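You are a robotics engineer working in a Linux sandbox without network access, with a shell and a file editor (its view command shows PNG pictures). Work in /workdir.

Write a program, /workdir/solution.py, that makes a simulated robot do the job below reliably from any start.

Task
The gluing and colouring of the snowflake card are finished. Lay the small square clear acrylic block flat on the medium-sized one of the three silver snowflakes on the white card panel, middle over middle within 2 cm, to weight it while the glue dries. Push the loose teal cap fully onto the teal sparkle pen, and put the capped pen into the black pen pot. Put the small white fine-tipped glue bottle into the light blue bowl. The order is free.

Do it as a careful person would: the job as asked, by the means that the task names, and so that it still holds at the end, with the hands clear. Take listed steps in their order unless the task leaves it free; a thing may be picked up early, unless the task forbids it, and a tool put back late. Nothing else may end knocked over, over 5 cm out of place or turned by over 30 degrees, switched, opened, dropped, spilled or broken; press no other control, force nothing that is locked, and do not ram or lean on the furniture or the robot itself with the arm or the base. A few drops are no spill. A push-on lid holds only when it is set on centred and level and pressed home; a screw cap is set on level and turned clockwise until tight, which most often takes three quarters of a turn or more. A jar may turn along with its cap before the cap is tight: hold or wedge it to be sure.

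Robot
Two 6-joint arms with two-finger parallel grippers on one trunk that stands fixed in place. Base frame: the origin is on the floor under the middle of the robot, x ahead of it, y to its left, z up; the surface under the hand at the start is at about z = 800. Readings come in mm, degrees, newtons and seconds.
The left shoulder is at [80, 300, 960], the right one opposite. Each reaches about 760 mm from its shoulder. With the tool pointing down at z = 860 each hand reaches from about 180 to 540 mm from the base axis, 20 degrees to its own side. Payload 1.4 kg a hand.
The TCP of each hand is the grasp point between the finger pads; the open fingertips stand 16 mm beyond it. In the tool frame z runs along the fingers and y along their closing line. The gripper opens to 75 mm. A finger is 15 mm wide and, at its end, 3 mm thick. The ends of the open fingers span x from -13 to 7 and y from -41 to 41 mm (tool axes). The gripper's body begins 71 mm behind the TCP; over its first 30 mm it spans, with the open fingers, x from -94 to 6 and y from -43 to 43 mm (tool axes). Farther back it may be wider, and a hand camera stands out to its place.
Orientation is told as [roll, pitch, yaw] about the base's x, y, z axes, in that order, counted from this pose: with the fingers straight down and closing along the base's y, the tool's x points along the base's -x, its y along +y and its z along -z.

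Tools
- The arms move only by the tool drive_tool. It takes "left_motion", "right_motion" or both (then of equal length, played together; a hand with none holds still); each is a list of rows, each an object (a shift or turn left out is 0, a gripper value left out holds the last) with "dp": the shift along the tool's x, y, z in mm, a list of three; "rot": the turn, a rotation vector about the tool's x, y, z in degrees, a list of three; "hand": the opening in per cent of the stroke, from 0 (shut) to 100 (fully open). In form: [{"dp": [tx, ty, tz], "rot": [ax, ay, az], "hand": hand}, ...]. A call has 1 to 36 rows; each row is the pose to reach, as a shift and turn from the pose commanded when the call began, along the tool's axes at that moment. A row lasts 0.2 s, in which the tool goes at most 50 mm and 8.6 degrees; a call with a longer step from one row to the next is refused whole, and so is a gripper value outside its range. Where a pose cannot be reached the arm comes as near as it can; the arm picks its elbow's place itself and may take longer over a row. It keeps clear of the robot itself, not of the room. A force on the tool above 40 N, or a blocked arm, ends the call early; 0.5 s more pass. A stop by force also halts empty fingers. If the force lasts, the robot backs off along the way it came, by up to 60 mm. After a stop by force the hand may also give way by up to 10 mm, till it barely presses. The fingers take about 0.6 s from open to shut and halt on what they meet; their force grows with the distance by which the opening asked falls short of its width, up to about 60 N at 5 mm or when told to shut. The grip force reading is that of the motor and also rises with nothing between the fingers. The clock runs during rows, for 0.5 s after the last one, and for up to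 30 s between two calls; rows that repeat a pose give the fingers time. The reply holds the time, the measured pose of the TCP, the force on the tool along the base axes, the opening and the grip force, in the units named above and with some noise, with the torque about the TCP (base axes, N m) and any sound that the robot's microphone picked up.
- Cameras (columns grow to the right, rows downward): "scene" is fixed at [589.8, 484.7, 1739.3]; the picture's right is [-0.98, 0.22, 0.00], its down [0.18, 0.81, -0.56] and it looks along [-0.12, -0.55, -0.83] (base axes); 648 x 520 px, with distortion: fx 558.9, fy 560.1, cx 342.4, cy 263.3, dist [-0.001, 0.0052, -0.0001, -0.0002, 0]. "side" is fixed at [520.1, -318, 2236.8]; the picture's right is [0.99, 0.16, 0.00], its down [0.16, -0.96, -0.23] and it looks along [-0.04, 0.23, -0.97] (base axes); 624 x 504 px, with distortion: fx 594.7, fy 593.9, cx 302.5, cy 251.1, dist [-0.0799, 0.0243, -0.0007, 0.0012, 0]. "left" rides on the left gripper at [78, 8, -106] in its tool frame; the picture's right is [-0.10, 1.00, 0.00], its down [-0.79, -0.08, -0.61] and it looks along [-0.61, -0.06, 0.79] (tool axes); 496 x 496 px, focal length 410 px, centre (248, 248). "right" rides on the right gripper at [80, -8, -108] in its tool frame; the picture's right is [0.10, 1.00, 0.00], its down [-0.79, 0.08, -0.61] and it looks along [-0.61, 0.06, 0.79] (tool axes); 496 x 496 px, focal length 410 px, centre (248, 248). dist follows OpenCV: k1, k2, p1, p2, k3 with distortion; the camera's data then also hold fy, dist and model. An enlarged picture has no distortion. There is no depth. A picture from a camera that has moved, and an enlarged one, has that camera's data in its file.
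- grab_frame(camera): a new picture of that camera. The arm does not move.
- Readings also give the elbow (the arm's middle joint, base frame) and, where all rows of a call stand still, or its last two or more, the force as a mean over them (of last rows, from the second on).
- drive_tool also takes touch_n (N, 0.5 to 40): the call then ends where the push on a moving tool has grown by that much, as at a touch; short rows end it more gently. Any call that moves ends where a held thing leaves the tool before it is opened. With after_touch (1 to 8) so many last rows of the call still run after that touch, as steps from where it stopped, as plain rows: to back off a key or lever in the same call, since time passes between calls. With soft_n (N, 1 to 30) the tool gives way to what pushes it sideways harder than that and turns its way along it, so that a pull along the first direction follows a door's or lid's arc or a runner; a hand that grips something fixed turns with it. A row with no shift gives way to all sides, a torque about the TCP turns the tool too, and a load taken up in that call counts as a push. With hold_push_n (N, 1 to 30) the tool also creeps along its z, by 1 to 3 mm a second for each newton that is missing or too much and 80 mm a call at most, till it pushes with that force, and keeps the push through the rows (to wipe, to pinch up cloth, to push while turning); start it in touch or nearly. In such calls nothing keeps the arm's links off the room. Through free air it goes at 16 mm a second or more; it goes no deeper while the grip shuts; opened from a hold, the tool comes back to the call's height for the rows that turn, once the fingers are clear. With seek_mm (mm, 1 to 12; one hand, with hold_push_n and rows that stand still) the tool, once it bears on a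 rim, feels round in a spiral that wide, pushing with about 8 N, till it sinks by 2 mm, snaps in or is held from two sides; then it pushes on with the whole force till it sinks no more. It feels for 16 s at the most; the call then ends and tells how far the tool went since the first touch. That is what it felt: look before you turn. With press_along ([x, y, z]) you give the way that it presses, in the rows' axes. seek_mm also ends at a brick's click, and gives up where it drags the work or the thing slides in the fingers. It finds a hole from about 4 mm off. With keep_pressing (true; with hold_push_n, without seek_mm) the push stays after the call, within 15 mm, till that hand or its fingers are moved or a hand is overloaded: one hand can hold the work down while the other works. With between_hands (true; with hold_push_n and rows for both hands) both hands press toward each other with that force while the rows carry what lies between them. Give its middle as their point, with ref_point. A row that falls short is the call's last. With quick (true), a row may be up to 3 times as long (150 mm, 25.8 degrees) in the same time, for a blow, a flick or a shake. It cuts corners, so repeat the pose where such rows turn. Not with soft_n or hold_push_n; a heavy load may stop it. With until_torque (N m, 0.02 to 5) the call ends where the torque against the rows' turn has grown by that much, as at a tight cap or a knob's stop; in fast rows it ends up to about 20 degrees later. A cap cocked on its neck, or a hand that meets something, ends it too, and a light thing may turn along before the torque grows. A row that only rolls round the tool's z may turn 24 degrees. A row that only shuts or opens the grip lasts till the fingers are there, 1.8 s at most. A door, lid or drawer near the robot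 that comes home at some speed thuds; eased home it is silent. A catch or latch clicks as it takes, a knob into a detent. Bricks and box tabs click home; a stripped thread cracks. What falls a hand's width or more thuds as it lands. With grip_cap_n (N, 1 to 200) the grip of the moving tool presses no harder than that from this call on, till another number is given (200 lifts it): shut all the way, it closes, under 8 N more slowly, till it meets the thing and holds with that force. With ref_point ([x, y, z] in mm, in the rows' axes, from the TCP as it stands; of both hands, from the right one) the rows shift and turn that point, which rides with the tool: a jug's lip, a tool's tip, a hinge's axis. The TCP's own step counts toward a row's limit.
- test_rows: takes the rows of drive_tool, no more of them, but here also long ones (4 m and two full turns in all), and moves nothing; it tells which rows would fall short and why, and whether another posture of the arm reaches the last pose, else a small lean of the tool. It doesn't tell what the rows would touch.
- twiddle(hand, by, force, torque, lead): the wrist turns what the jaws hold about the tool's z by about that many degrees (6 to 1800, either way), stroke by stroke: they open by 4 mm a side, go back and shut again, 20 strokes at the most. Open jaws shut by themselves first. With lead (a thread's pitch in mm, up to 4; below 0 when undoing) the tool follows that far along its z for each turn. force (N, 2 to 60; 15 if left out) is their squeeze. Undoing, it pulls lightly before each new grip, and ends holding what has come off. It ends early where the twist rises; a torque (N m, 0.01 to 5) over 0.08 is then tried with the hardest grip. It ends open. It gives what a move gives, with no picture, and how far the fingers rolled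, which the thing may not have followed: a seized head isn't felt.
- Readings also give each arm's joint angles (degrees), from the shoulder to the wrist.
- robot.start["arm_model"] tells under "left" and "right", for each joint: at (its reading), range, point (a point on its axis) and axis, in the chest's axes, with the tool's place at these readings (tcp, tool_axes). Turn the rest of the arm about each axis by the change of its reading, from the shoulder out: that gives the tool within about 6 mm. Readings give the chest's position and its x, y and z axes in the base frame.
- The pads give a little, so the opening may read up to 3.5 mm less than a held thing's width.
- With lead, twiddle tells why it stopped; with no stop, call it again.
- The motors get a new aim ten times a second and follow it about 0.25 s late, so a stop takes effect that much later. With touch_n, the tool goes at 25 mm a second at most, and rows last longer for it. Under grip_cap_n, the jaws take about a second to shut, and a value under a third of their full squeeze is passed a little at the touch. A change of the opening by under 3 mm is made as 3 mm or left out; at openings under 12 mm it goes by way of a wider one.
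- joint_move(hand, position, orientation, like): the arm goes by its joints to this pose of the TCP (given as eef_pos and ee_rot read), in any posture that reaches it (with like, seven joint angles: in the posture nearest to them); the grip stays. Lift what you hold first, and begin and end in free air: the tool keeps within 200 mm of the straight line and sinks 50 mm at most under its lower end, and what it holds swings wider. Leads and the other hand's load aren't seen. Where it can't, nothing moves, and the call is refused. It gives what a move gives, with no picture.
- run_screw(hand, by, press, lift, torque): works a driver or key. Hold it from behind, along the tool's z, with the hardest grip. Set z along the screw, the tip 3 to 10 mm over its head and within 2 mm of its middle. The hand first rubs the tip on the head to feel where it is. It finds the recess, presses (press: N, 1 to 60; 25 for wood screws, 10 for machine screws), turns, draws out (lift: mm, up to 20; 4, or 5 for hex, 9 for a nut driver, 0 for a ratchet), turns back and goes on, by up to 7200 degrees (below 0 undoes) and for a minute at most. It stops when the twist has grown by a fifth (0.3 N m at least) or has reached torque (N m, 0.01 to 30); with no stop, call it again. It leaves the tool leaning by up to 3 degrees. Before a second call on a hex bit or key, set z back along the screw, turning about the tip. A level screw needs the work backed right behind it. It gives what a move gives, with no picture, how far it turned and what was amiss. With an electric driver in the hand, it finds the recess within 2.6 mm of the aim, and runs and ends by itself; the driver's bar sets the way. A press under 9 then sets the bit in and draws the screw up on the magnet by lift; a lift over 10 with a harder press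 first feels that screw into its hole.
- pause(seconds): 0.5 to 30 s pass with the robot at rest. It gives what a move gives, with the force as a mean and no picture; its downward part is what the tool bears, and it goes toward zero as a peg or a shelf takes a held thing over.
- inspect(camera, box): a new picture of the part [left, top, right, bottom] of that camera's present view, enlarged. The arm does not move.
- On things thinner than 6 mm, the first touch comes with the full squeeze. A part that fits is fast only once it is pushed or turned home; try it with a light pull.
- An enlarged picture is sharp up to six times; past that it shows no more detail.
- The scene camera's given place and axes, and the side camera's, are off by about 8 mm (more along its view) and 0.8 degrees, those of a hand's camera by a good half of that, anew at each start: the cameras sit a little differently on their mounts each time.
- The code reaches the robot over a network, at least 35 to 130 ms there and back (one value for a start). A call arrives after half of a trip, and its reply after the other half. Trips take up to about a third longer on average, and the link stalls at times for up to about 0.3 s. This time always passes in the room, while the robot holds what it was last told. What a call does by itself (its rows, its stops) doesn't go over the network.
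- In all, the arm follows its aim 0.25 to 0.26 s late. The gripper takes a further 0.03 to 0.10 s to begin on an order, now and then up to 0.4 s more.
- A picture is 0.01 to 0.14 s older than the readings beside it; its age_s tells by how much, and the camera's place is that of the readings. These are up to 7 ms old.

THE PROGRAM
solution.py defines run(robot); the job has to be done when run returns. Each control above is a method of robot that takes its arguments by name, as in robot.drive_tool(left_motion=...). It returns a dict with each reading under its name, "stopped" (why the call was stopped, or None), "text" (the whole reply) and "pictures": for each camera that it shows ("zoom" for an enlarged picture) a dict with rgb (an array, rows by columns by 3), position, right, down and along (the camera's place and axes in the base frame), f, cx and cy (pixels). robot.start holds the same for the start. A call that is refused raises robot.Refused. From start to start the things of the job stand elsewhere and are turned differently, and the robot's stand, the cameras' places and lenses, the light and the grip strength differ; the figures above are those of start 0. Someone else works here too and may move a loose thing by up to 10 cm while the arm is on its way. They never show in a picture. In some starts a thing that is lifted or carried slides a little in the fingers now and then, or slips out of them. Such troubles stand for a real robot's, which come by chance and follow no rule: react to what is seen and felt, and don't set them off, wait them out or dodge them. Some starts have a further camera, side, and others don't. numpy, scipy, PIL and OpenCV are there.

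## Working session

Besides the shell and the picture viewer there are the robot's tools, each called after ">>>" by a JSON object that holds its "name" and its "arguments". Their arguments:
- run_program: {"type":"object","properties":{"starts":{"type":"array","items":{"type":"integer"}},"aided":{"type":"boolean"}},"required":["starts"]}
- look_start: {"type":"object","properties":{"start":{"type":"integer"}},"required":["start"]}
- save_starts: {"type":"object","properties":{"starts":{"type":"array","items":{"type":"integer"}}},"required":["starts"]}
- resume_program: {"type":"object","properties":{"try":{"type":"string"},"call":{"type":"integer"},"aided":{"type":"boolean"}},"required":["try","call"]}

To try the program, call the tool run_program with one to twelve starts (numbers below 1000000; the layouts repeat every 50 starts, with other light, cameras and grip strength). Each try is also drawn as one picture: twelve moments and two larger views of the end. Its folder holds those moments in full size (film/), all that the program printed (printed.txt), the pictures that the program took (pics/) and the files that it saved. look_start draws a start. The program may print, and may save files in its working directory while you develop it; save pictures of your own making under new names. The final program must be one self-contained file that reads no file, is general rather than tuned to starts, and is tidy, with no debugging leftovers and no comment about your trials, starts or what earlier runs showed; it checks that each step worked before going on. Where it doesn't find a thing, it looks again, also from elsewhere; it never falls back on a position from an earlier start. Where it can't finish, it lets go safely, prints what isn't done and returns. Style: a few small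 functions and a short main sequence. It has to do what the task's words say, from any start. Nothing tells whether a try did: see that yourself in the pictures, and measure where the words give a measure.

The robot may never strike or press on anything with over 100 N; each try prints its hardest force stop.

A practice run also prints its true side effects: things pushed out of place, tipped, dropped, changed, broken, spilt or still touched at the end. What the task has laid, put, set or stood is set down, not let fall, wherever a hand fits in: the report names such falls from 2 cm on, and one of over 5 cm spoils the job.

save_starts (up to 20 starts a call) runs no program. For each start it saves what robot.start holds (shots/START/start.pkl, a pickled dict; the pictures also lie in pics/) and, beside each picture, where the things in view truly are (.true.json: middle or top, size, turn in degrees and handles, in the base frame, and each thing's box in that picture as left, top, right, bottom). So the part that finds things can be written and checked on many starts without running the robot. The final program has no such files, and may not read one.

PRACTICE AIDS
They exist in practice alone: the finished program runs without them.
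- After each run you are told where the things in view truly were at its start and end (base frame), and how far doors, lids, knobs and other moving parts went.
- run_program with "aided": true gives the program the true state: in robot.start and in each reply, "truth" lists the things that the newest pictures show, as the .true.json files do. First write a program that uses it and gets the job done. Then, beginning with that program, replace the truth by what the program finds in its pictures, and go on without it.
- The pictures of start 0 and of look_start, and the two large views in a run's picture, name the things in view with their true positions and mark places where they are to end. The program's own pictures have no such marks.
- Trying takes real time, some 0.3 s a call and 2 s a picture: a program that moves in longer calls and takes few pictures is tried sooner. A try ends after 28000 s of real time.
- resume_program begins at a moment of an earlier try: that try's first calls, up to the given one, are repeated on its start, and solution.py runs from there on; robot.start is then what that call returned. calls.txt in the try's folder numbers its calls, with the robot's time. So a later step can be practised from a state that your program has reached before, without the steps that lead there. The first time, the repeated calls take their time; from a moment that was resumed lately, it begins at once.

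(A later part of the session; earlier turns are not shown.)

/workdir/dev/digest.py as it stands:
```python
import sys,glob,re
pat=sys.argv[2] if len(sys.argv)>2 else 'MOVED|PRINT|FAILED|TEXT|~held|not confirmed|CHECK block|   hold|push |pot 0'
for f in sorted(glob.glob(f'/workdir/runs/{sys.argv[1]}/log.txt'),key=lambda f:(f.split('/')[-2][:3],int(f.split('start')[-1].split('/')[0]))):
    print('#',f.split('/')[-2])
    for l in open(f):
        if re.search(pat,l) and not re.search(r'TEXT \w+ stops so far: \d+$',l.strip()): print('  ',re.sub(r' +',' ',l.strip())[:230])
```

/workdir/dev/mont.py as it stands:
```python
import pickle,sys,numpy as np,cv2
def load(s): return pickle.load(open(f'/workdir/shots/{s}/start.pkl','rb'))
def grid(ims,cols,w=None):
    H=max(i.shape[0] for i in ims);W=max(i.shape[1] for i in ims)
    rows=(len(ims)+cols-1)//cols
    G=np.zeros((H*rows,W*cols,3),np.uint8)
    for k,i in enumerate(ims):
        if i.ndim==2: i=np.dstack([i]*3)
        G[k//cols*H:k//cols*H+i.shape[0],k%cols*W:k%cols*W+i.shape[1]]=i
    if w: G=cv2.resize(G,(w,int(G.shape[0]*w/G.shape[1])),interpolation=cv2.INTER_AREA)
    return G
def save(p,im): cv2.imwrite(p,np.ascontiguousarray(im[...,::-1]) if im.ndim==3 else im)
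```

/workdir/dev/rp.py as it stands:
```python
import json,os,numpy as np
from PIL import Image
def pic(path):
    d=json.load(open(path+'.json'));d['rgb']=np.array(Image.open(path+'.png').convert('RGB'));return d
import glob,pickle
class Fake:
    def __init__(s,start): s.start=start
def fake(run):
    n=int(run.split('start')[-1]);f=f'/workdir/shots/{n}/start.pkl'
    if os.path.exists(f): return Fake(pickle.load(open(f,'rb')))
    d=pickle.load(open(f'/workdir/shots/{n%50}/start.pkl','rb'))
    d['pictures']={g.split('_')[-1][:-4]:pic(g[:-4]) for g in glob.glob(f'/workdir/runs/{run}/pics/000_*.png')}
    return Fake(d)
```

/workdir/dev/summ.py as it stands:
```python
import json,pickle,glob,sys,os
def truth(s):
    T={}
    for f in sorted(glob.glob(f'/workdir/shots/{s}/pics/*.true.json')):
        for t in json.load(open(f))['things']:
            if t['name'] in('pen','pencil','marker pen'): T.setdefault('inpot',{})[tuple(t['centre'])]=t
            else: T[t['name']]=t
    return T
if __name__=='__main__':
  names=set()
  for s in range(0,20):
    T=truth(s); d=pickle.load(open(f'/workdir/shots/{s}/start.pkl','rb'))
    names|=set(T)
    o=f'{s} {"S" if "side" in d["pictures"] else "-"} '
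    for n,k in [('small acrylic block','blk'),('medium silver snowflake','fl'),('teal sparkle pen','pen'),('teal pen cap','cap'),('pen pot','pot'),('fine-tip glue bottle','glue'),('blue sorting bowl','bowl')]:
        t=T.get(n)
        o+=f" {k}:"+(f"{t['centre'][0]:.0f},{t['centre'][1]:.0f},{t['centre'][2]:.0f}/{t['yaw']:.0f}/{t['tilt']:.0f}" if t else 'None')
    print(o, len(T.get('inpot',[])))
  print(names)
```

>>> {"name": "run_program", "arguments": {"starts": [136,154,124,70,78,155,156,157,158,159,160,162], "aided": true}}

```text
start 136: the program ran to its end; ended at 501 s after 335 calls; force stops 0; side effects: none; picture: runs/061_start136/film.png
truly, at the start (base frame, mm): small acrylic block middle [511.0, -67.0, 805.0], turned -3.0 degrees; medium silver snowflake middle [727.0, 3.0, 804.0], turned -88.0 degrees; teal sparkle pen middle [495.0, 99.0, 806.0], turned -90.0 degrees; pen pot middle [459.0, 303.0, 849.0], turned 176.0 degrees; fine-tip glue bottle middle [575.0, -120.0, 812.0], turned -90.0 degrees; blue sorting bowl middle [413.0, -255.0, 821.0], turned 165.0 degrees; pen middle [431.0, 306.0, 875.0], turned -2.0 degrees; pencil middle [441.0, 276.0, 889.0], turned 57.0 degrees; pen middle [445.0, 328.0, 875.0], turned -64.0 degrees; pen middle [471.0, 277.0, 875.0], turned 112.0 degrees; marker pen middle [475.0, 300.0, 871.0], turned -77.0 degrees; pencil middle [476.0, 330.0, 889.0], turned -122.0 degrees; silver sparkle pen middle [664.0, -368.0, 806.0], turned 95.0 degrees; glue nozzle middle [615.0, -120.0, 812.0], turned -90.0 degrees; silver pen cap middle [669.0, -424.0, 806.0], turned 95.0 degrees; teal pen cap middle [560.0, 130.0, 820.0], turned -90.0 degrees
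truly, at the end (base frame, mm): small acrylic block middle [722.0, 3.0, 809.0], turned 66.0 degrees; medium silver snowflake middle [728.0, 2.0, 804.0], turned -88.0 degrees; teal sparkle pen middle [459.0, 305.0, 873.0], turned 148.0 degrees; pen pot middle [459.0, 303.0, 849.0], turned 176.0 degrees; fine-tip glue bottle middle [414.0, -257.0, 827.0], turned -40.0 degrees; blue sorting bowl middle [413.0, -255.0, 821.0], turned 165.0 degrees; teal pen cap middle [459.0, 305.0, 929.0], turned -90.0 degrees; pen middle [431.0, 306.0, 875.0], turned -2.0 degrees; pencil middle [441.0, 276.0, 889.0], turned 57.0 degrees; pen middle [445.0, 328.0, 875.0], turned -64.0 degrees; pencil middle [476.0, 330.0, 889.0], turned -122.0 degrees; pen middle [471.0, 277.0, 875.0], turned 112.0 degrees; marker pen middle [475.0, 300.0, 871.0], turned -77.0 degrees; glue nozzle middle [438.0, -228.0, 839.0], turned -40.0 degrees

start 154: the program ran to its end; ended at 770 s after 416 calls; force stops 0; side effects: none; picture: runs/061_start154/film.png
truly, at the start (base frame, mm): small acrylic block middle [459.0, -67.0, 805.0], turned 144.0 degrees; medium silver snowflake middle [677.0, -47.0, 804.0], turned -88.0 degrees; teal sparkle pen middle [445.0, 49.0, 806.0], turned -90.0 degrees; pen pot middle [396.0, 241.0, 849.0], turned -92.0 degrees; fine-tip glue bottle middle [525.0, -170.0, 812.0], turned -90.0 degrees; blue sorting bowl middle [413.0, -270.0, 821.0], turned -154.0 degrees; pen middle [421.0, 253.0, 875.0], turned -156.0 degrees; pencil middle [423.0, 224.0, 889.0], turned 149.0 degrees; marker pen middle [399.0, 257.0, 871.0], turned 14.0 degrees; pen middle [394.0, 213.0, 875.0], turned 90.0 degrees; pencil middle [369.0, 258.0, 889.0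], turned -30.0 degrees; pen middle [371.0, 227.0, 875.0], turned 28.0 degrees; large acrylic block middle [605.0, 225.0, 806.0], turned -82.0 degrees; white background card middle [620.0, 350.0, 800.0], turned -94.0 degrees; glue nozzle middle [565.0, -170.0, 812.0], turned -90.0 degrees; teal pen cap middle [510.0, 80.0, 820.0], turned -90.0 degrees
truly, at the end (base frame, mm): small acrylic block middle [675.0, -49.0, 809.0], turned -157.0 degrees; medium silver snowflake middle [677.0, -47.0, 804.0], turned -88.0 degrees; teal sparkle pen middle [445.0, 49.0, 806.0], turned -90.0 degrees; pen pot middle [396.0, 241.0, 849.0], turned -92.0 degrees; fine-tip glue bottle middle [412.0, -270.0, 827.0], turned -42.0 degrees; blue sorting bowl middle [413.0, -270.0, 821.0], turned -154.0 degrees; pencil middle [369.0, 258.0, 889.0], turned -30.0 degrees; pen middle [371.0, 227.0, 875.0], turned 28.0 degrees; marker pen middle [399.0, 257.0, 871.0], turned 14.0 degrees; pen middle [421.0, 253.0, 875.0], turned -156.0 degrees; pencil middle [423.0, 224.0, 889.0], turned 149.0 degrees; pen middle [394.0, 213.0, 875.0], turned 90.0 degrees; glue nozzle middle [436.0, -241.0, 838.0], turned -42.0 degrees; teal pen cap middle [510.0, 80.0, 820.0], turned -90.0 degrees; silver sparkle pen middle [614.0, -418.0, 806.0], turned 95.0 degrees; large acrylic block middle [605.0, 225.0, 806.0], turned -82.0 degrees

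start 124: the program ran to its end; ended at 657 s after 438 calls; force stops 0; side effects: none; picture: runs/061_start124/film.png
truly, at the start (base frame, mm): small acrylic block middle [506.0, -18.0, 805.0], turned -15.0 degrees; medium silver snowflake middle [727.0, 3.0, 804.0], turned -88.0 degrees; teal sparkle pen middle [495.0, 99.0, 806.0], turned -90.0 degrees; pen pot middle [434.0, 319.0, 849.0], turned 38.0 degrees; fine-tip glue bottle middle [575.0, -120.0, 812.0], turned -90.0 degrees; blue sorting bowl middle [435.0, -293.0, 821.0], turned -178.0 degrees; pen middle [408.0, 330.0, 875.0], turned -26.0 degrees; marker pen middle [420.0, 310.0, 871.0], turned 145.0 degrees; pencil middle [429.0, 351.0, 889.0], turned -81.0 degrees; pencil middle [439.0, 288.0, 889.0], turned 100.0 degrees; pen middle [457.0, 336.0, 875.0], turned -140.0 degrees; pen middle [461.0, 310.0, 875.0], turned 158.0 degrees; silver sparkle pen middle [664.0, -368.0, 806.0], turned 95.0 degrees; glue nozzle middle [615.0, -120.0, 812.0], turned -90.0 degrees; silver pen cap middle [669.0, -424.0, 806.0], turned 95.0 degrees; teal pen cap middle [560.0, 130.0, 820.0], turned -90.0 degrees
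truly, at the end (base frame, mm): small acrylic block middle [722.0, 3.0, 809.0], turned -24.0 degrees; medium silver snowflake middle [727.0, 3.0, 804.0], turned -88.0 degrees; teal sparkle pen middle [438.0, 321.0, 873.0], turned 12.0 degrees; pen pot middle [434.0, 319.0, 849.0], turned 38.0 degrees; fine-tip glue bottle middle [436.0, -294.0, 827.0], turned -60.0 degrees; blue sorting bowl middle [435.0, -293.0, 821.0], turned -178.0 degrees; teal pen cap middle [438.0, 321.0, 929.0], turned -35.0 degrees; pencil middle [429.0, 351.0, 889.0], turned -81.0 degrees; pencil middle [439.0, 288.0, 889.0], turned 100.0 degrees; marker pen middle [420.0, 310.0, 871.0], turned 145.0 degrees; pen middle [457.0, 336.0, 875.0], turned -140.0 degrees; pen middle [461.0, 310.0, 875.0], turned 158.0 degrees; glue nozzle middle [469.0, -275.0, 839.0], turned -60.0 degrees

start 70: the program ran to its end; ended at 451 s after 311 calls; force stops 0; side effects: none; picture: runs/061_start70/film.png
truly, at the start (base frame, mm): small acrylic block middle [475.0, 83.0, 805.0], turned 99.0 degrees; medium silver snowflake middle [677.0, 103.0, 804.0], turned -88.0 degrees; teal sparkle pen middle [445.0, 199.0, 806.0], turned -90.0 degrees; pen pot middle [485.0, 388.0, 849.0], turned 61.0 degrees; fine-tip glue bottle middle [525.0, -20.0, 812.0], turned -90.0 degrees; blue sorting bowl middle [504.0, -270.0, 821.0], turned 77.0 degrees; pen middle [457.0, 388.0, 875.0], turned -3.0 degrees; marker pen middle [475.0, 375.0, 871.0], turned 168.0 degrees; pencil middle [502.0, 361.0, 889.0], turned 123.0 degrees; pencil middle [468.0, 415.0, 889.0], turned -58.0 degrees; pen middle [514.0, 390.0, 875.0], turned -179.0 degrees; teal pen cap middle [510.0, 230.0, 820.0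], turned -90.0 degrees; pen middle [499.0, 412.0, 875.0], turned -117.0 degrees; silver sparkle pen middle [614.0, -268.0, 806.0], turned 95.0 degrees; large acrylic block middle [605.0, 375.0, 806.0], turned -82.0 degrees; silver pen cap middle [619.0, -324.0, 806.0], turned 95.0 degrees
truly, at the end (base frame, mm): small acrylic block middle [678.0, 102.0, 809.0], turned 72.0 degrees; medium silver snowflake middle [677.0, 103.0, 804.0], turned -88.0 degrees; teal sparkle pen middle [486.0, 392.0, 873.0], turned 33.0 degrees; pen pot middle [485.0, 388.0, 849.0], turned 61.0 degrees; fine-tip glue bottle middle [503.0, -270.0, 827.0], turned -91.0 degrees; blue sorting bowl middle [504.0, -270.0, 821.0], turned 77.0 degrees; teal pen cap middle [486.0, 392.0, 929.0], turned -58.0 degrees; pen middle [457.0, 388.0, 875.0], turned -3.0 degrees; pencil middle [468.0, 415.0, 889.0], turned -58.0 degrees; pencil middle [502.0, 361.0, 889.0], turned 123.0 degrees; marker pen middle [475.0, 375.0, 871.0], turned 168.0 degrees; pen middle [499.0, 412.0, 875.0], turned -117.0 degrees; pen middle [514.0, 390.0, 875.0], turned -179.0 degrees; glue nozzle middle [541.0, -270.0, 839.0], turned -91.0 degrees; large acrylic block middle [605.0, 375.0, 806.0], turned -82.0 degrees; medium snowflake die middle [595.0, -425.0, 800.0], turned -90.0 degrees

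start 78: the program ran to its end; ended at 491 s after 340 calls; force stops 0; side effects: none; picture: runs/061_start78/film.png
truly, at the start (base frame, mm): small acrylic block middle [544.0, 129.0, 805.0], turned -174.0 degrees; medium silver snowflake middle [727.0, 103.0, 804.0], turned -88.0 degrees; teal sparkle pen middle [495.0, 199.0, 806.0], turned -90.0 degrees; pen pot middle [442.0, 415.0, 849.0], turned 162.0 degrees; fine-tip glue bottle middle [575.0, -20.0, 812.0], turned -90.0 degrees; blue sorting bowl middle [485.0, -275.0, 821.0], turned 14.0 degrees; pencil middle [418.0, 393.0, 889.0], turned 43.0 degrees; pen middle [447.0, 387.0, 875.0], turned 98.0 degrees; marker pen middle [457.0, 408.0, 871.0], turned -92.0 degrees; pen middle [416.0, 425.0, 875.0], turned -16.0 degrees; pen middle [435.0, 443.0, 875.0], turned -78.0 degrees; pencil middle [465.0, 437.0, 889.0], turned -136.0 degrees; teal pen cap middle [560.0, 230.0, 820.0], turned -90.0 degrees; large acrylic block middle [655.0, 375.0, 806.0], turned -82.0 degrees; silver sparkle pen middle [664.0, -268.0, 806.0], turned 95.0 degrees; silver pen cap middle [669.0, -324.0, 806.0], turned 95.0 degrees
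truly, at the end (base frame, mm): small acrylic block middle [726.0, 99.0, 809.0], turned 164.0 degrees; medium silver snowflake middle [727.0, 103.0, 804.0], turned -88.0 degrees; teal sparkle pen middle [438.0, 414.0, 873.0], turned 9.0 degrees; pen pot middle [442.0, 415.0, 849.0], turned 162.0 degrees; fine-tip glue bottle middle [486.0, -275.0, 828.0], turned -60.0 degrees; blue sorting bowl middle [485.0, -275.0, 821.0], turned 14.0 degrees; teal pen cap middle [438.0, 414.0, 929.0], turned -95.0 degrees; pencil middle [418.0, 393.0, 889.0], turned 43.0 degrees; pen middle [416.0, 425.0, 875.0], turned -16.0 degrees; pen middle [447.0, 387.0, 875.0], turned 98.0 degrees; pen middle [435.0, 443.0, 875.0], turned -78.0 degrees; pencil middle [465.0, 437.0, 889.0], turned -136.0 degrees; marker pen middle [457.0, 408.0, 871.0], turned -91.0 degrees; glue nozzle middle [519.0, -256.0, 840.0], turned -60.0 degrees

start 155: the program ran to its end; ended at 485 s after 316 calls; force stops 0; side effects: none; picture: runs/061_start155/film.png
truly, at the start (base frame, mm): small acrylic block middle [505.0, -4.0, 805.0], turned 43.0 degrees; medium silver snowflake middle [727.0, 53.0, 804.0], turned -88.0 degrees; teal sparkle pen middle [495.0, 149.0, 806.0], turned -90.0 degrees; pen pot middle [445.0, 312.0, 849.0], turned 27.0 degrees; fine-tip glue bottle middle [575.0, -70.0, 812.0], turned -90.0 degrees; blue sorting bowl middle [451.0, -131.0, 821.0], turned -5.0 degrees; pen middle [422.0, 328.0, 875.0], turned -37.0 degrees; marker pen middle [429.0, 307.0, 871.0], turned 133.0 degrees; pencil middle [444.0, 280.0, 889.0], turned 89.0 degrees; pencil middle [447.0, 344.0, 889.0], turned -92.0 degrees; pen middle [470.0, 297.0, 875.0], turned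 147.0 degrees; pen middle [471.0, 324.0, 875.0], turned -151.0 degrees; silver sparkle pen middle [664.0, -318.0, 806.0], turned 95.0 degrees; teal pen cap middle [560.0, 180.0, 820.0], turned -90.0 degrees; silver pen cap middle [669.0, -374.0, 806.0], turned 95.0 degrees; gold sparkle pen middle [701.0, -322.0, 806.0], turned 98.0 degrees
truly, at the end (base frame, mm): small acrylic block middle [724.0, 53.0, 809.0], turned 69.0 degrees; medium silver snowflake middle [727.0, 53.0, 804.0], turned -88.0 degrees; teal sparkle pen middle [449.0, 310.0, 873.0], turned 17.0 degrees; pen pot middle [445.0, 312.0, 849.0], turned 27.0 degrees; fine-tip glue bottle middle [456.0, -131.0, 828.0], turned -90.0 degrees; blue sorting bowl middle [451.0, -131.0, 821.0], turned -5.0 degrees; teal pen cap middle [449.0, 310.0, 929.0], turned -72.0 degrees; pen middle [422.0, 328.0, 875.0], turned -37.0 degrees; pencil middle [447.0, 344.0, 889.0], turned -92.0 degrees; pencil middle [444.0, 280.0, 889.0], turned 89.0 degrees; marker pen middle [429.0, 307.0, 871.0], turned 133.0 degrees; pen middle [471.0, 324.0, 875.0], turned -151.0 degrees; pen middle [470.0, 297.0, 875.0], turned 147.0 degrees; glue nozzle middle [494.0, -131.0, 841.0], turned -90.0 degrees
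truly, parts that move: die press crank turns from 0 (shut) to 1440 (open) degrees: 0 at the start, 0 to 0 on the way, 0 at the end

start 156: the program ran to its end; ended at 423 s after 272 calls; force stops 0; side effects: none; picture: runs/061_start156/film.png
truly, at the start (base frame, mm): small acrylic block middle [410.0, 17.0, 805.0], turned -105.0 degrees; medium silver snowflake middle [677.0, 53.0, 804.0], turned -88.0 degrees; teal sparkle pen middle [445.0, 149.0, 806.0], turned -90.0 degrees; pen pot middle [485.0, 399.0, 849.0], turned 38.0 degrees; fine-tip glue bottle middle [525.0, -70.0, 812.0], turned -90.0 degrees; blue sorting bowl middle [457.0, -246.0, 821.0], turned -7.0 degrees; pen middle [459.0, 410.0, 875.0], turned -26.0 degrees; marker pen middle [471.0, 391.0, 871.0], turned 144.0 degrees; pencil middle [490.0, 367.0, 889.0], turned 100.0 degrees; pencil middle [480.0, 431.0, 889.0], turned -81.0 degrees; pen middle [512.0, 389.0, 875.0], turned 158.0 degrees; silver sparkle pen middle [614.0, -318.0, 806.0], turned 95.0 degrees; pen middle [508.0, 415.0, 875.0], turned -140.0 degrees; teal pen cap middle [510.0, 180.0, 820.0], turned -90.0 degrees; silver pen cap middle [619.0, -374.0, 806.0], turned 95.0 degrees; gold sparkle pen middle [651.0, -322.0, 806.0], turned 98.0 degrees
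truly, at the end (base frame, mm): small acrylic block middle [674.0, 52.0, 809.0], turned -22.0 degrees; medium silver snowflake middle [677.0, 53.0, 804.0], turned -88.0 degrees; teal sparkle pen middle [492.0, 404.0, 873.0], turned 14.0 degrees; pen pot middle [485.0, 399.0, 849.0], turned 38.0 degrees; fine-tip glue bottle middle [457.0, -248.0, 827.0], turned -84.0 degrees; blue sorting bowl middle [457.0, -246.0, 821.0], turned -7.0 degrees; teal pen cap middle [492.0, 404.0, 929.0], turned -26.0 degrees; pen middle [459.0, 410.0, 875.0], turned -26.0 degrees; pencil middle [490.0, 367.0, 889.0], turned 100.0 degrees; pencil middle [480.0, 431.0, 889.0], turned -81.0 degrees; marker pen middle [471.0, 391.0, 871.0], turned 144.0 degrees; pen middle [512.0, 389.0, 875.0], turned 158.0 degrees; pen middle [508.0, 415.0, 875.0], turned -140.0 degrees; glue nozzle middle [495.0, -248.0, 839.0], turned -84.0 degrees; large acrylic block middle [605.0, 325.0, 806.0], turned -82.0 degrees; silver sparkle pen middle [614.0, -318.0, 806.0], turned 95.0 degrees

start 157: the program ran to its end; ended at 398 s after 273 calls; force stops 0; side effects: none; picture: runs/061_start157/film.png
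truly, at the start (base frame, mm): small acrylic block middle [555.0, 7.0, 805.0], turned -149.0 degrees; medium silver snowflake middle [727.0, 53.0, 804.0], turned -88.0 degrees; teal sparkle pen middle [495.0, 149.0, 806.0], turned -90.0 degrees; pen pot middle [447.0, 400.0, 849.0], turned 48.0 degrees; fine-tip glue bottle middle [575.0, -70.0, 812.0], turned -90.0 degrees; blue sorting bowl middle [410.0, -198.0, 821.0], turned 97.0 degrees; pen middle [420.0, 406.0, 875.0], turned -16.0 degrees; marker pen middle [434.0, 389.0, 871.0], turned 155.0 degrees; pencil middle [458.0, 370.0, 889.0], turned 110.0 degrees; pencil middle [437.0, 430.0, 889.0], turned -71.0 degrees; pen middle [475.0, 395.0, 875.0], turned 168.0 degrees; pen middle [466.0, 420.0, 875.0], turned -130.0 degrees; silver sparkle pen middle [664.0, -318.0, 806.0], turned 95.0 degrees; teal pen cap middle [560.0, 180.0, 820.0], turned -90.0 degrees; silver pen cap middle [669.0, -374.0, 806.0], turned 95.0 degrees; gold sparkle pen middle [701.0, -322.0, 806.0], turned 98.0 degrees
truly, at the end (base frame, mm): small acrylic block middle [724.0, 53.0, 809.0], turned 159.0 degrees; medium silver snowflake middle [731.0, 51.0, 804.0], turned -89.0 degrees; teal sparkle pen middle [448.0, 403.0, 873.0], turned 26.0 degrees; pen pot middle [447.0, 400.0, 849.0], turned 48.0 degrees; fine-tip glue bottle middle [411.0, -196.0, 828.0], turned -30.0 degrees; blue sorting bowl middle [410.0, -198.0, 821.0], turned 97.0 degrees; teal pen cap middle [448.0, 403.0, 929.0], turned -11.0 degrees; pen middle [420.0, 406.0, 875.0], turned -16.0 degrees; pencil middle [458.0, 370.0, 889.0], turned 110.0 degrees; pencil middle [437.0, 430.0, 889.0], turned -71.0 degrees; marker pen middle [434.0, 389.0,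 871.0], turned 155.0 degrees; pen middle [475.0, 395.0, 875.0], turned 168.0 degrees; pen middle [466.0, 420.0, 875.0], turned -130.0 degrees; glue nozzle middle [429.0, -163.0, 840.0], turned -30.0 degrees

start 158: the program ran to its end; ended at 467 s after 302 calls; force stops 0; side effects: none; picture: runs/061_start158/film.png
truly, at the start (base frame, mm): small acrylic block middle [530.0, -54.0, 805.0], turned -123.0 degrees; medium silver snowflake middle [677.0, -47.0, 804.0], turned -88.0 degrees; teal sparkle pen middle [445.0, 49.0, 806.0], turned -90.0 degrees; pen pot middle [365.0, 198.0, 849.0], turned 73.0 degrees; fine-tip glue bottle middle [525.0, -170.0, 812.0], turned -90.0 degrees; blue sorting bowl middle [456.0, -297.0, 821.0], turned 37.0 degrees; pen middle [374.0, 225.0, 875.0], turned -105.0 degrees; pencil middle [343.0, 221.0, 889.0], turned -46.0 degrees; pen middle [393.0, 206.0, 875.0], turned -167.0 degrees; pen middle [337.0, 192.0, 875.0], turned 9.0 degrees; marker pen middle [358.0, 183.0, 871.0], turned 180.0 degrees; pencil middle [387.0, 175.0, 889.0], turned 135.0 degrees; glue nozzle middle [565.0, -170.0, 812.0], turned -90.0 degrees; large acrylic block middle [605.0, 225.0, 806.0], turned -82.0 degrees; white background card middle [620.0, 350.0, 800.0], turned -94.0 degrees; silver sparkle pen middle [614.0, -418.0, 806.0], turned 95.0 degrees
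truly, at the end (base frame, mm): small acrylic block middle [677.0, -47.0, 809.0], turned -67.0 degrees; medium silver snowflake middle [677.0, -47.0, 804.0], turned -88.0 degrees; teal sparkle pen middle [376.0, 204.0, 873.0], turned -33.0 degrees; pen pot middle [365.0, 198.0, 849.0], turned 73.0 degrees; fine-tip glue bottle middle [455.0, -298.0, 827.0], turned -93.0 degrees; blue sorting bowl middle [456.0, -297.0, 821.0], turned 37.0 degrees; teal pen cap middle [376.0, 204.0, 929.0], turned -143.0 degrees; pencil middle [343.0, 221.0, 889.0], turned -46.0 degrees; pen middle [374.0, 225.0, 875.0], turned -105.0 degrees; pen middle [337.0, 192.0, 875.0], turned 9.0 degrees; pen middle [393.0, 206.0, 874.0], turned -167.0 degrees; pencil middle [387.0, 175.0, 889.0], turned 135.0 degrees; marker pen middle [358.0, 183.0, 871.0], turned 180.0 degrees; glue nozzle middle [493.0, -298.0, 839.0], turned -93.0 degrees; silver sparkle pen middle [614.0, -418.0, 806.0], turned 95.0 degrees; large acrylic block middle [605.0, 225.0, 806.0], turned -82.0 degrees

start 159: the program ran to its end; ended at 397 s after 279 calls; force stops 0; side effects: none; picture: runs/061_start159/film.png
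truly, at the start (base frame, mm): small acrylic block middle [426.0, -55.0, 805.0], turned 38.0 degrees; medium silver snowflake middle [577.0, -47.0, 804.0], turned -88.0 degrees; teal sparkle pen middle [345.0, 49.0, 806.0], turned -90.0 degrees; pen pot middle [328.0, 264.0, 849.0], turned 49.0 degrees; fine-tip glue bottle middle [425.0, -170.0, 812.0], turned -90.0 degrees; blue sorting bowl middle [406.0, -373.0, 821.0], turned -137.0 degrees; pen middle [347.0, 285.0, 875.0], turned -129.0 degrees; pen middle [356.0, 260.0, 875.0], turned 169.0 degrees; pencil middle [317.0, 294.0, 889.0], turned -70.0 degrees; pencil middle [339.0, 234.0, 889.0], turned 111.0 degrees; marker pen middle [316.0, 253.0, 871.0], turned 156.0 degrees; pen middle [300.0, 270.0, 875.0], turned -15.0 degrees; large acrylic block middle [505.0, 225.0, 806.0], turned -82.0 degrees; white background card middle [520.0, 350.0, 800.0], turned -94.0 degrees; glue nozzle middle [465.0, -170.0, 812.0], turned -90.0 degrees; silver sparkle pen middle [514.0, -418.0, 806.0], turned 95.0 degrees
truly, at the end (base frame, mm): small acrylic block middle [579.0, -47.0, 809.0], turned 26.0 degrees; medium silver snowflake middle [577.0, -48.0, 804.0], turned -88.0 degrees; teal sparkle pen middle [337.0, 264.0, 873.0], turned 19.0 degrees; pen pot middle [328.0, 264.0, 849.0], turned 49.0 degrees; fine-tip glue bottle middle [406.0, -375.0, 827.0], turned -60.0 degrees; blue sorting bowl middle [406.0, -373.0, 821.0], turned -137.0 degrees; teal pen cap middle [337.0, 264.0, 929.0], turned -39.0 degrees; pencil middle [317.0, 294.0, 889.0], turned -70.0 degrees; pen middle [300.0, 270.0, 875.0], turned -15.0 degrees; pen middle [347.0, 285.0, 875.0], turned -129.0 degrees; pencil middle [339.0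, 234.0, 889.0], turned 111.0 degrees; pen middle [356.0, 260.0, 875.0], turned 169.0 degrees; marker pen middle [316.0, 253.0, 871.0], turned 156.0 degrees; glue nozzle middle [439.0, -356.0, 839.0], turned -60.0 degrees; silver sparkle pen middle [514.0, -418.0, 806.0], turned 95.0 degrees; white background card middle [520.0, 350.0, 800.0], turned -94.0 degrees

start 160: the program ran to its end; ended at 507 s after 323 calls; force stops 0; side effects: none; picture: runs/061_start160/film.png
truly, at the start (base frame, mm): small acrylic block middle [565.0, -58.0, 805.0], turned 146.0 degrees; medium silver snowflake middle [727.0, 3.0, 804.0], turned -88.0 degrees; teal sparkle pen middle [495.0, 99.0, 806.0], turned -90.0 degrees; pen pot middle [525.0, 237.0, 849.0], turned 120.0 degrees; fine-tip glue bottle middle [575.0, -120.0, 812.0], turned -90.0 degrees; blue sorting bowl middle [470.0, -232.0, 821.0], turned 153.0 degrees; pencil middle [493.0, 237.0, 889.0], turned 1.0 degrees; pen middle [512.0, 262.0, 875.0], turned -58.0 degrees; pen middle [510.0, 213.0, 875.0], turned 56.0 degrees; pen middle [538.0, 262.0, 875.0], turned -120.0 degrees; marker pen middle [531.0, 222.0, 871.0], turned -134.0 degrees; pencil middle [557.0, 237.0, 889.0], turned -178.0 degrees; silver sparkle pen middle [664.0, -368.0, 806.0], turned 95.0 degrees; glue nozzle middle [615.0, -120.0, 812.0], turned -90.0 degrees; silver pen cap middle [669.0, -424.0, 806.0], turned 95.0 degrees; teal pen cap middle [560.0, 130.0, 820.0], turned -90.0 degrees
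truly, at the end (base frame, mm): small acrylic block middle [729.0, 0.0, 809.0], turned 157.0 degrees; medium silver snowflake middle [727.0, 3.0, 804.0], turned -88.0 degrees; teal sparkle pen middle [523.0, 241.0, 873.0], turned -21.0 degrees; pen pot middle [525.0, 237.0, 849.0], turned 120.0 degrees; fine-tip glue bottle middle [471.0, -233.0, 827.0], turned -90.0 degrees; blue sorting bowl middle [470.0, -232.0, 821.0], turned 153.0 degrees; teal pen cap middle [523.0, 241.0, 929.0], turned -134.0 degrees; pencil middle [493.0, 237.0, 889.0], turned 1.0 degrees; pen middle [512.0, 262.0, 875.0], turned -58.0 degrees; pen middle [510.0, 213.0, 875.0], turned 56.0 degrees; pen middle [538.0, 262.0, 875.0], turned -120.0 degrees; glue nozzle middle [509.0, -233.0, 839.0], turned -90.0 degrees; marker pen middle [531.0, 222.0, 871.0], turned -133.0 degrees; pencil middle [557.0, 237.0, 889.0], turned -178.0 degrees

start 162: the program ran to its end; ended at 461 s after 308 calls; force stops 0; side effects: none; picture: runs/061_start162/film.png
truly, at the start (base frame, mm): small acrylic block middle [423.0, -63.0, 805.0], turned -100.0 degrees; medium silver snowflake middle [627.0, 3.0, 804.0], turned -88.0 degrees; teal sparkle pen middle [395.0, 99.0, 806.0], turned -90.0 degrees; pen pot middle [350.0, 259.0, 849.0], turned 78.0 degrees; fine-tip glue bottle middle [475.0, -120.0, 812.0], turned -90.0 degrees; blue sorting bowl middle [442.0, -214.0, 821.0], turned 168.0 degrees; pen middle [377.0, 269.0, 875.0], turned -162.0 degrees; pen middle [357.0, 286.0, 875.0], turned -100.0 degrees; pencil middle [374.0, 238.0, 889.0], turned 140.0 degrees; pencil middle [326.0, 280.0, 889.0], turned -41.0 degrees; marker pen middle [345.0, 243.0, 871.0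], turned -175.0 degrees; pen middle [323.0, 251.0, 875.0], turned 14.0 degrees; large acrylic block middle [555.0, 275.0, 806.0], turned -82.0 degrees; silver sparkle pen middle [564.0, -368.0, 806.0], turned 95.0 degrees; teal pen cap middle [460.0, 130.0, 820.0], turned -90.0 degrees; white background card middle [570.0, 400.0, 800.0], turned -94.0 degrees
truly, at the end (base frame, mm): small acrylic block middle [625.0, 3.0, 809.0], turned -28.0 degrees; medium silver snowflake middle [627.0, 3.0, 804.0], turned -88.0 degrees; teal sparkle pen middle [358.0, 259.0, 873.0], turned 130.0 degrees; pen pot middle [350.0, 259.0, 849.0], turned 78.0 degrees; fine-tip glue bottle middle [447.0, -215.0, 828.0], turned -90.0 degrees; blue sorting bowl middle [442.0, -214.0, 821.0], turned 168.0 degrees; teal pen cap middle [358.0, 259.0, 929.0], turned -120.0 degrees; pencil middle [326.0, 280.0, 889.0], turned -41.0 degrees; pen middle [357.0, 286.0, 875.0], turned -100.0 degrees; pen middle [323.0, 251.0, 875.0], turned 14.0 degrees; pencil middle [374.0, 238.0, 889.0], turned 140.0 degrees; pen middle [377.0, 269.0, 875.0], turned -162.0 degrees; marker pen middle [345.0, 243.0, 871.0], turned -175.0 degrees; glue nozzle middle [485.0, -215.0, 841.0], turned -90.0 degrees; silver sparkle pen middle [564.0, -368.0, 806.0], turned 95.0 degrees; large acrylic block middle [555.0, 275.0, 806.0], turned -82.0 degrees
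```

```bash
cd /workdir; cut -c1-200 runs/061_start154/log.txt | head -70; python3 dev/digest.py '061*' 'MOVED|PRINT|CRASH|TEXT|CHECK block' | grep -v "joint 4 at its end" | cut -c1-200
```

```text
  TEXT left left hand out of reach, approached as far as the arm can: row 3 (row 3: joint 4 at its end (1 is at the shoulder); short by 23.0 mm and 0.0 degrees)
28s inspect left pen pot@[ 527. -516.  898.]/0:0.20 ->  cpu0.3
28s inspect left pen pot@[ 506.  -473.5  898. ]/0:0.13 -> pen pot@[ 524.5 -505.5  898. ]/0:0.18 cpu0.3
50s inspect right pen pot@[408.5 284.5 898. ]/0:0.33 -> pen pot@[414. 286. 898.]/0:0.40 cpu0.1
50s inspect right pen pot@[435. 383. 898.]/0:0.27 -> pen pot@[435. 384. 898.]/0:0.27 cpu0.2
50s inspect right pen pot@[527. 470. 898.]/0:0.22 -> pen pot@[539.5 496.5 898. ]/0:0.22 cpu0.3
  TEXT left left hand out of reach, approached as far as the arm can: row 19 (row 19: the arm would meet the other arm; short by 7.0 mm and 0.0 degrees)
  TEXT left left hand out of reach, approached as far as the arm can: row 1 (row 1: the arm would meet the other arm; short by 7.0 mm and 0.0 degrees)
  TEXT left left hand out of reach, approached as far as the arm can: row 1 (row 1: the arm would meet the other arm; short by 8.0 mm and 0.0 degrees)
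57s PRINT Setback: the left hand finds no free way.
89s inspect scene pen pot@[414. 286. 898.]/0:0.40 ->  cpu0.1
89s inspect scene pen pot@[416.  235.5 898. ]/0:0.50 -> pen pot@[416.  235.5 898. ]/0:0.50 cpu0.1
221s inspect scene pen pot@[416.  235.5 898. ]/0:0.50 -> pen pot@[398.  240.5 898. ]/0:0.49 cpu0.1
226s inspect scene bowl@[ 411.4 -267.5  841. ]/0:0.64 -> bowl@[ 413.9 -271.   841. ]/0:0.67 cpu0.1
291s inspect scene glue bottle@[ 521.4 -170.5  812. ]/-0:0.54 -> glue bottle@[ 521.4 -171.   812. ]/0:0.53 cpu0.3
291s inspect scene glue bottle@[ 521.4 -170.5  812. ]/-0:0.51 -> glue bottle@[ 521.4 -171.   812. ]/0:0.53 cpu0.3
291s inspect scene block@[ 583.4 -245.   809. ]/-0:0.24 -> block@[ 583.2 -244.5  809. ]/90:0.23 cpu0.2
291s inspect scene block@[606.4 291.5 805. ]/-3:0.17 ->  cpu0.2
291s inspect scene block@[322.3 228.5 805. ]/-2:0.17 ->  cpu0.1
309s inspect left block@[595.9 122.  809. ]/-0:0.26 ->  cpu0.1
309s inspect left block@[701.4 245.5 805. ]/2:0.24 -> block@[701.4 244.  805. ]/2:0.24 cpu0.2
309s inspect left block@[595.9  97.5 809. ]/-0:0.24 ->  cpu0.2
315s inspect left block@[593.4  -9.6 809. ]/-1:0.27 -> block@[593.4  -9.6 809. ]/-0:0.28 cpu0.1
315s inspect left block@[592.9 -58.  809. ]/-0:0.25 ->  cpu0.1
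315s inspect left block@[ 580.4 -243.5  809. ]/-2:0.18 ->  cpu0.2
326s inspect right block@[ 642.3 -385.   805. ]/4:0.15 ->  cpu0.1
  blockfit [ 5.5 -6.5  5. ] 0.06
332s inspect right block@[ 582.4 -117.5  809. ]/0:0.17 ->  cpu0.1
332s inspect right block@[582.4 -70.5 809. ]/0:0.12 ->  cpu0.1
332s inspect right block@[ 660.7 -302.5  805. ]/3:0.12 ->  cpu0.1
339s inspect right block@[751.9 223.4 805. ]/18:0.21 ->  cpu0.2
339s inspect right block@[705.9 208.  805. ]/4:0.20 -> block@[705.9 208.  805. ]/2:0.25 cpu0.2
339s inspect right block@[704.8 184.7 805. ]/87:0.17 -> block@[706.1 207.7 805. ]/92:0.23 cpu0.2
387s inspect right cap@[525.7  91.6 805.3]/36:0.43 -> cap@[525.2  90.6 805.3]/35:0.52 cpu0.1
387s inspect right cap@[513.9  83.  820. ]/0:0.41 -> cap@[513.9  83.  820. ]/0:0.56 cpu0.0
387s inspect right cap@[525.7  91.6 805.3]/-145:0.37 -> cap@[525.2  90.6 805.3]/35:0.52 cpu0.1
== get_ready 387s [-14. -32. 109.  62.  82.  -9.] [46. 21. 65. 63. 90.  4.]
  pen pot 0.49 [ 2.  -0.5] 0
  bowl 0.67 [ 0.9 -1. ] 0
  glue bottle 0.53 [-3.6 -1. ] 0
  block 0.28 [134.4  57.4] 0
  cap 0.56 [3.9 3. ] 0
  fixed ('scene', array([-8. ,  4.6, -3. , -0.3,  0.8,  0.3]))
CHECK glue scene False 0.01 bowl 0.67
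394s inspect scene bowl@[ 413.9 -271.   841. ]/0:0.67 -> bowl@[ 413.9 -271.   841. ]/0:0.67 cpu0.1
394s inspect scene glue bottle@[ 521.4 -171.   812. ]/0:0.53 -> glue bottle@[ 521.4 -171.   812. ]/-0:0.54 cpu0.3
394s best_grasp glue bottle@[ 521.4 -171.   812. ]/-0:0.54 -> right h0 p65 a0 cpu0.1
  confirm glue bottle 0.42 [-1.  1.  0.]
  grip right 23.6 13.8 [ 517.4 -170.3  820.3] [-0.4, 0.3, 1.3]
410s lift glue bottle@[ 521.4 -171.   812. ]/-0:0.54 right h0 p65 a0 -> right cpu0.3
  confirm bowl 0.17 [-4.  -5.5  0. ]
  confirm bowl 0.15 [-3.  -4.5  0. ]
CHECK glue right True 0.42 bowl 0.15
== put_glue_in_bowl 423s [-14. -32. 109.  62.  82.  -9.] [ -9.   3. 125.  25.  55. -48.]
428s inspect scene bowl@[ 413.9 -271.   841. ]/0:0.67 -> bowl@[ 414.4 -271.   841. ]/0:0.53 cpu0.1
CHECK glue scene True 0.27 bowl 0.53
486s PRINT Setback: the pen is not to be seen.
556s PRINT Setback: the pen is not to be seen.
627s PRINT Setback: the pen is not to be seen.
692s PRINT Setback: the pen is not to be seen.
  flake [0. 0. 0.] 0.157
712s inspect scene block@[593.4  -9.6 809. ]/-0:0.28 ->  cpu0.1
712s inspect scene block@[458.5 -68.  805. ]/53:0.63 -> block@[459.9 -67.7 805. ]/53:0.65 cpu0.1
712s best_grasp block@[459.9 -67.7 805. ]/53:0.65 -> right h270 p42 a0 cpu0.4
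  confirm block 0.29 [2.5 0.  0. ]
  grip right 46.7 30.9 [456.9 -62.6 817.2] [-3.4, -2.8, 3.0]
740s lift block@[459.9 -67.7 805. ]/53:0.65 right h270 p42 a0 -> right cpu0.4
  flake [0. 0. 0.] 0.159
CHECK slid False 0.62 (array([ 2. ,  3.1, -1.8]), 0)
  flake [ 50. -47.   0.] 0.047
# 061_start70
   385s PRINT Setback: the left hand misses the block.
   ~MOVED small acrylic block [475. 83. 805.] -> [386. 110. 805.] yaw 98.0 tilt 0 between 373s and 397s
   CHECK block 0.5 seen [0.8 0.1 5. ] true [ 1. -1. 5.]
   450s PRINT Done.
# 061_start78
   333s PRINT Setback: the cap does not snap on.
   CHECK block 0.48 seen [-1.6 -2.8 5. ] true [-1. -4. 5.]
   490s PRINT Done.
# 061_start124
   TEXT left left hand out of reach, approached as far as the arm can: row 20 (row 20: the arm would meet the other arm; short by 9.0 mm and 7.0 degrees)
   TEXT left left hand out of reach, approached as far as the arm can: row 2 (row 2: the arm would meet the other arm; short by 2.0 mm and 3.0 degrees)
   TEXT left left hand out of reach, approached as far as the arm can: row 2 (row 2: the arm would meet the other arm; short by 3.0 mm and 3.0 degrees)
   68s PRINT Setback: the left hand finds no free way.
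   554s PRINT Setback: the left hand misses the block.
   ~MOVED small acrylic block [506. -18. 805.] -> [469. 34. 805.] yaw -16.0 tilt 0 between 543s and 567s
   TEXT left stopped in row 4 (left hand): the held thing left the tool; the commanded pose is now the measured one
   591s PRINT Setback: left hand: stopped in row 4 (left hand): the held thing left the tool; the commanded pose is now the measured one.
   CHECK block 0.58 seen [-4.5 0. 5. ] true [-5. 0. 5.]
   657s PRINT Done.
# 061_start136
   TEXT left left hand out of reach, approached as far as the arm can: row 9 (row 9: the arm would meet the other arm; short by 7.0 mm and 5.0 degrees)
   TEXT left left hand out of reach, approached as far as the arm can: row 3 (row 3: the arm would meet the other arm; short by 6.0 mm and 6.0 degrees)
   TEXT left left hand out of reach, approached as far as the arm can: row 3 (row 3: the arm would meet the other arm; short by 5.0 mm and 6.0 degrees)
   66s PRINT Setback: the left hand finds no free way.
   CHECK block 0.47 seen [-4.5 1.5 5. ] true [-6. 1. 5.]
   501s PRINT Done.
# 061_start154
   TEXT left left hand out of reach, approached as far as the arm can: row 19 (row 19: the arm would meet the other arm; short by 7.0 mm and 0.0 degrees)
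   TEXT left left hand out of reach, approached as far as the arm can: row 1 (row 1: the arm would meet the other arm; short by 7.0 mm and 0.0 degrees)
   TEXT left left hand out of reach, approached as far as the arm can: row 1 (row 1: the arm would meet the other arm; short by 8.0 mm and 0.0 degrees)
   57s PRINT Setback: the left hand finds no free way.
   486s PRINT Setback: the pen is not to be seen.
   556s PRINT Setback: the pen is not to be seen.
   627s PRINT Setback: the pen is not to be seen.
   692s PRINT Setback: the pen is not to be seen.
   CHECK block 0.61 seen [-2.3 -1.5 5. ] true [-2. -2. 5.]
   770s PRINT Not done: the pen is not capped and in the pot.
# 061_start155
   CHECK block 0.49 seen [-2.6 0.1 5. ] true [-3. 0. 5.]
   485s PRINT Done.
# 061_start156
   CHECK block 0.43 seen [-2.9 -1.2 5. ] true [-3. -1. 5.]
   423s PRINT Done.
# 061_start157
   ~MOVED medium silver snowflake [727. 53. 804.] -> [731. 51. 804.] yaw -89.0 tilt 0 between 374s and 388s
   CHECK block 0.49 seen [-2.4 1.2 5. ] true [-7. 2. 5.]
   397s PRINT Done.
# 061_start158
   394s PRINT Setback: the right hand misses the block.
   ~MOVED small acrylic block [530. -54. 805.] -> [ 502. -109. 805.] yaw -120.0 tilt 0 between 384s and 408s
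   CHECK block 0.6 seen [-0.2 0.7 5. ] true [0. 0. 5.]
   467s PRINT Done.
# 061_start159
   CHECK block 0.3 seen [2.4 0.1 5. ] true [2. 1. 5.]
   397s PRINT Done.
# 061_start160
   246s PRINT Setback: the pen had to be moved first.
   CHECK block 0.46 seen [ 1.6 -2.2 5. ] true [ 2. -3. 5.]
   507s PRINT Done.
# 061_start162
   236s PRINT Setback: the pen had to be moved first.
   CHECK block 0.54 seen [ 1.7 -2.2 5. ] true [-2. 0. 5.]
   461s PRINT Done.
```

```bash
cd /workdir; python3 - <<'E'
import sys;sys.path.insert(0,'dev')
from kept import *
import cv2
ims=[cv2.resize(pic(f'/workdir/runs/{r}/pics/006_scene')['rgb'],(700,560)) for r in ('061_start154','061_start124')]
save('/workdir/v/k52.png',np.hstack(ims))
E
```

```text
(no output)
```

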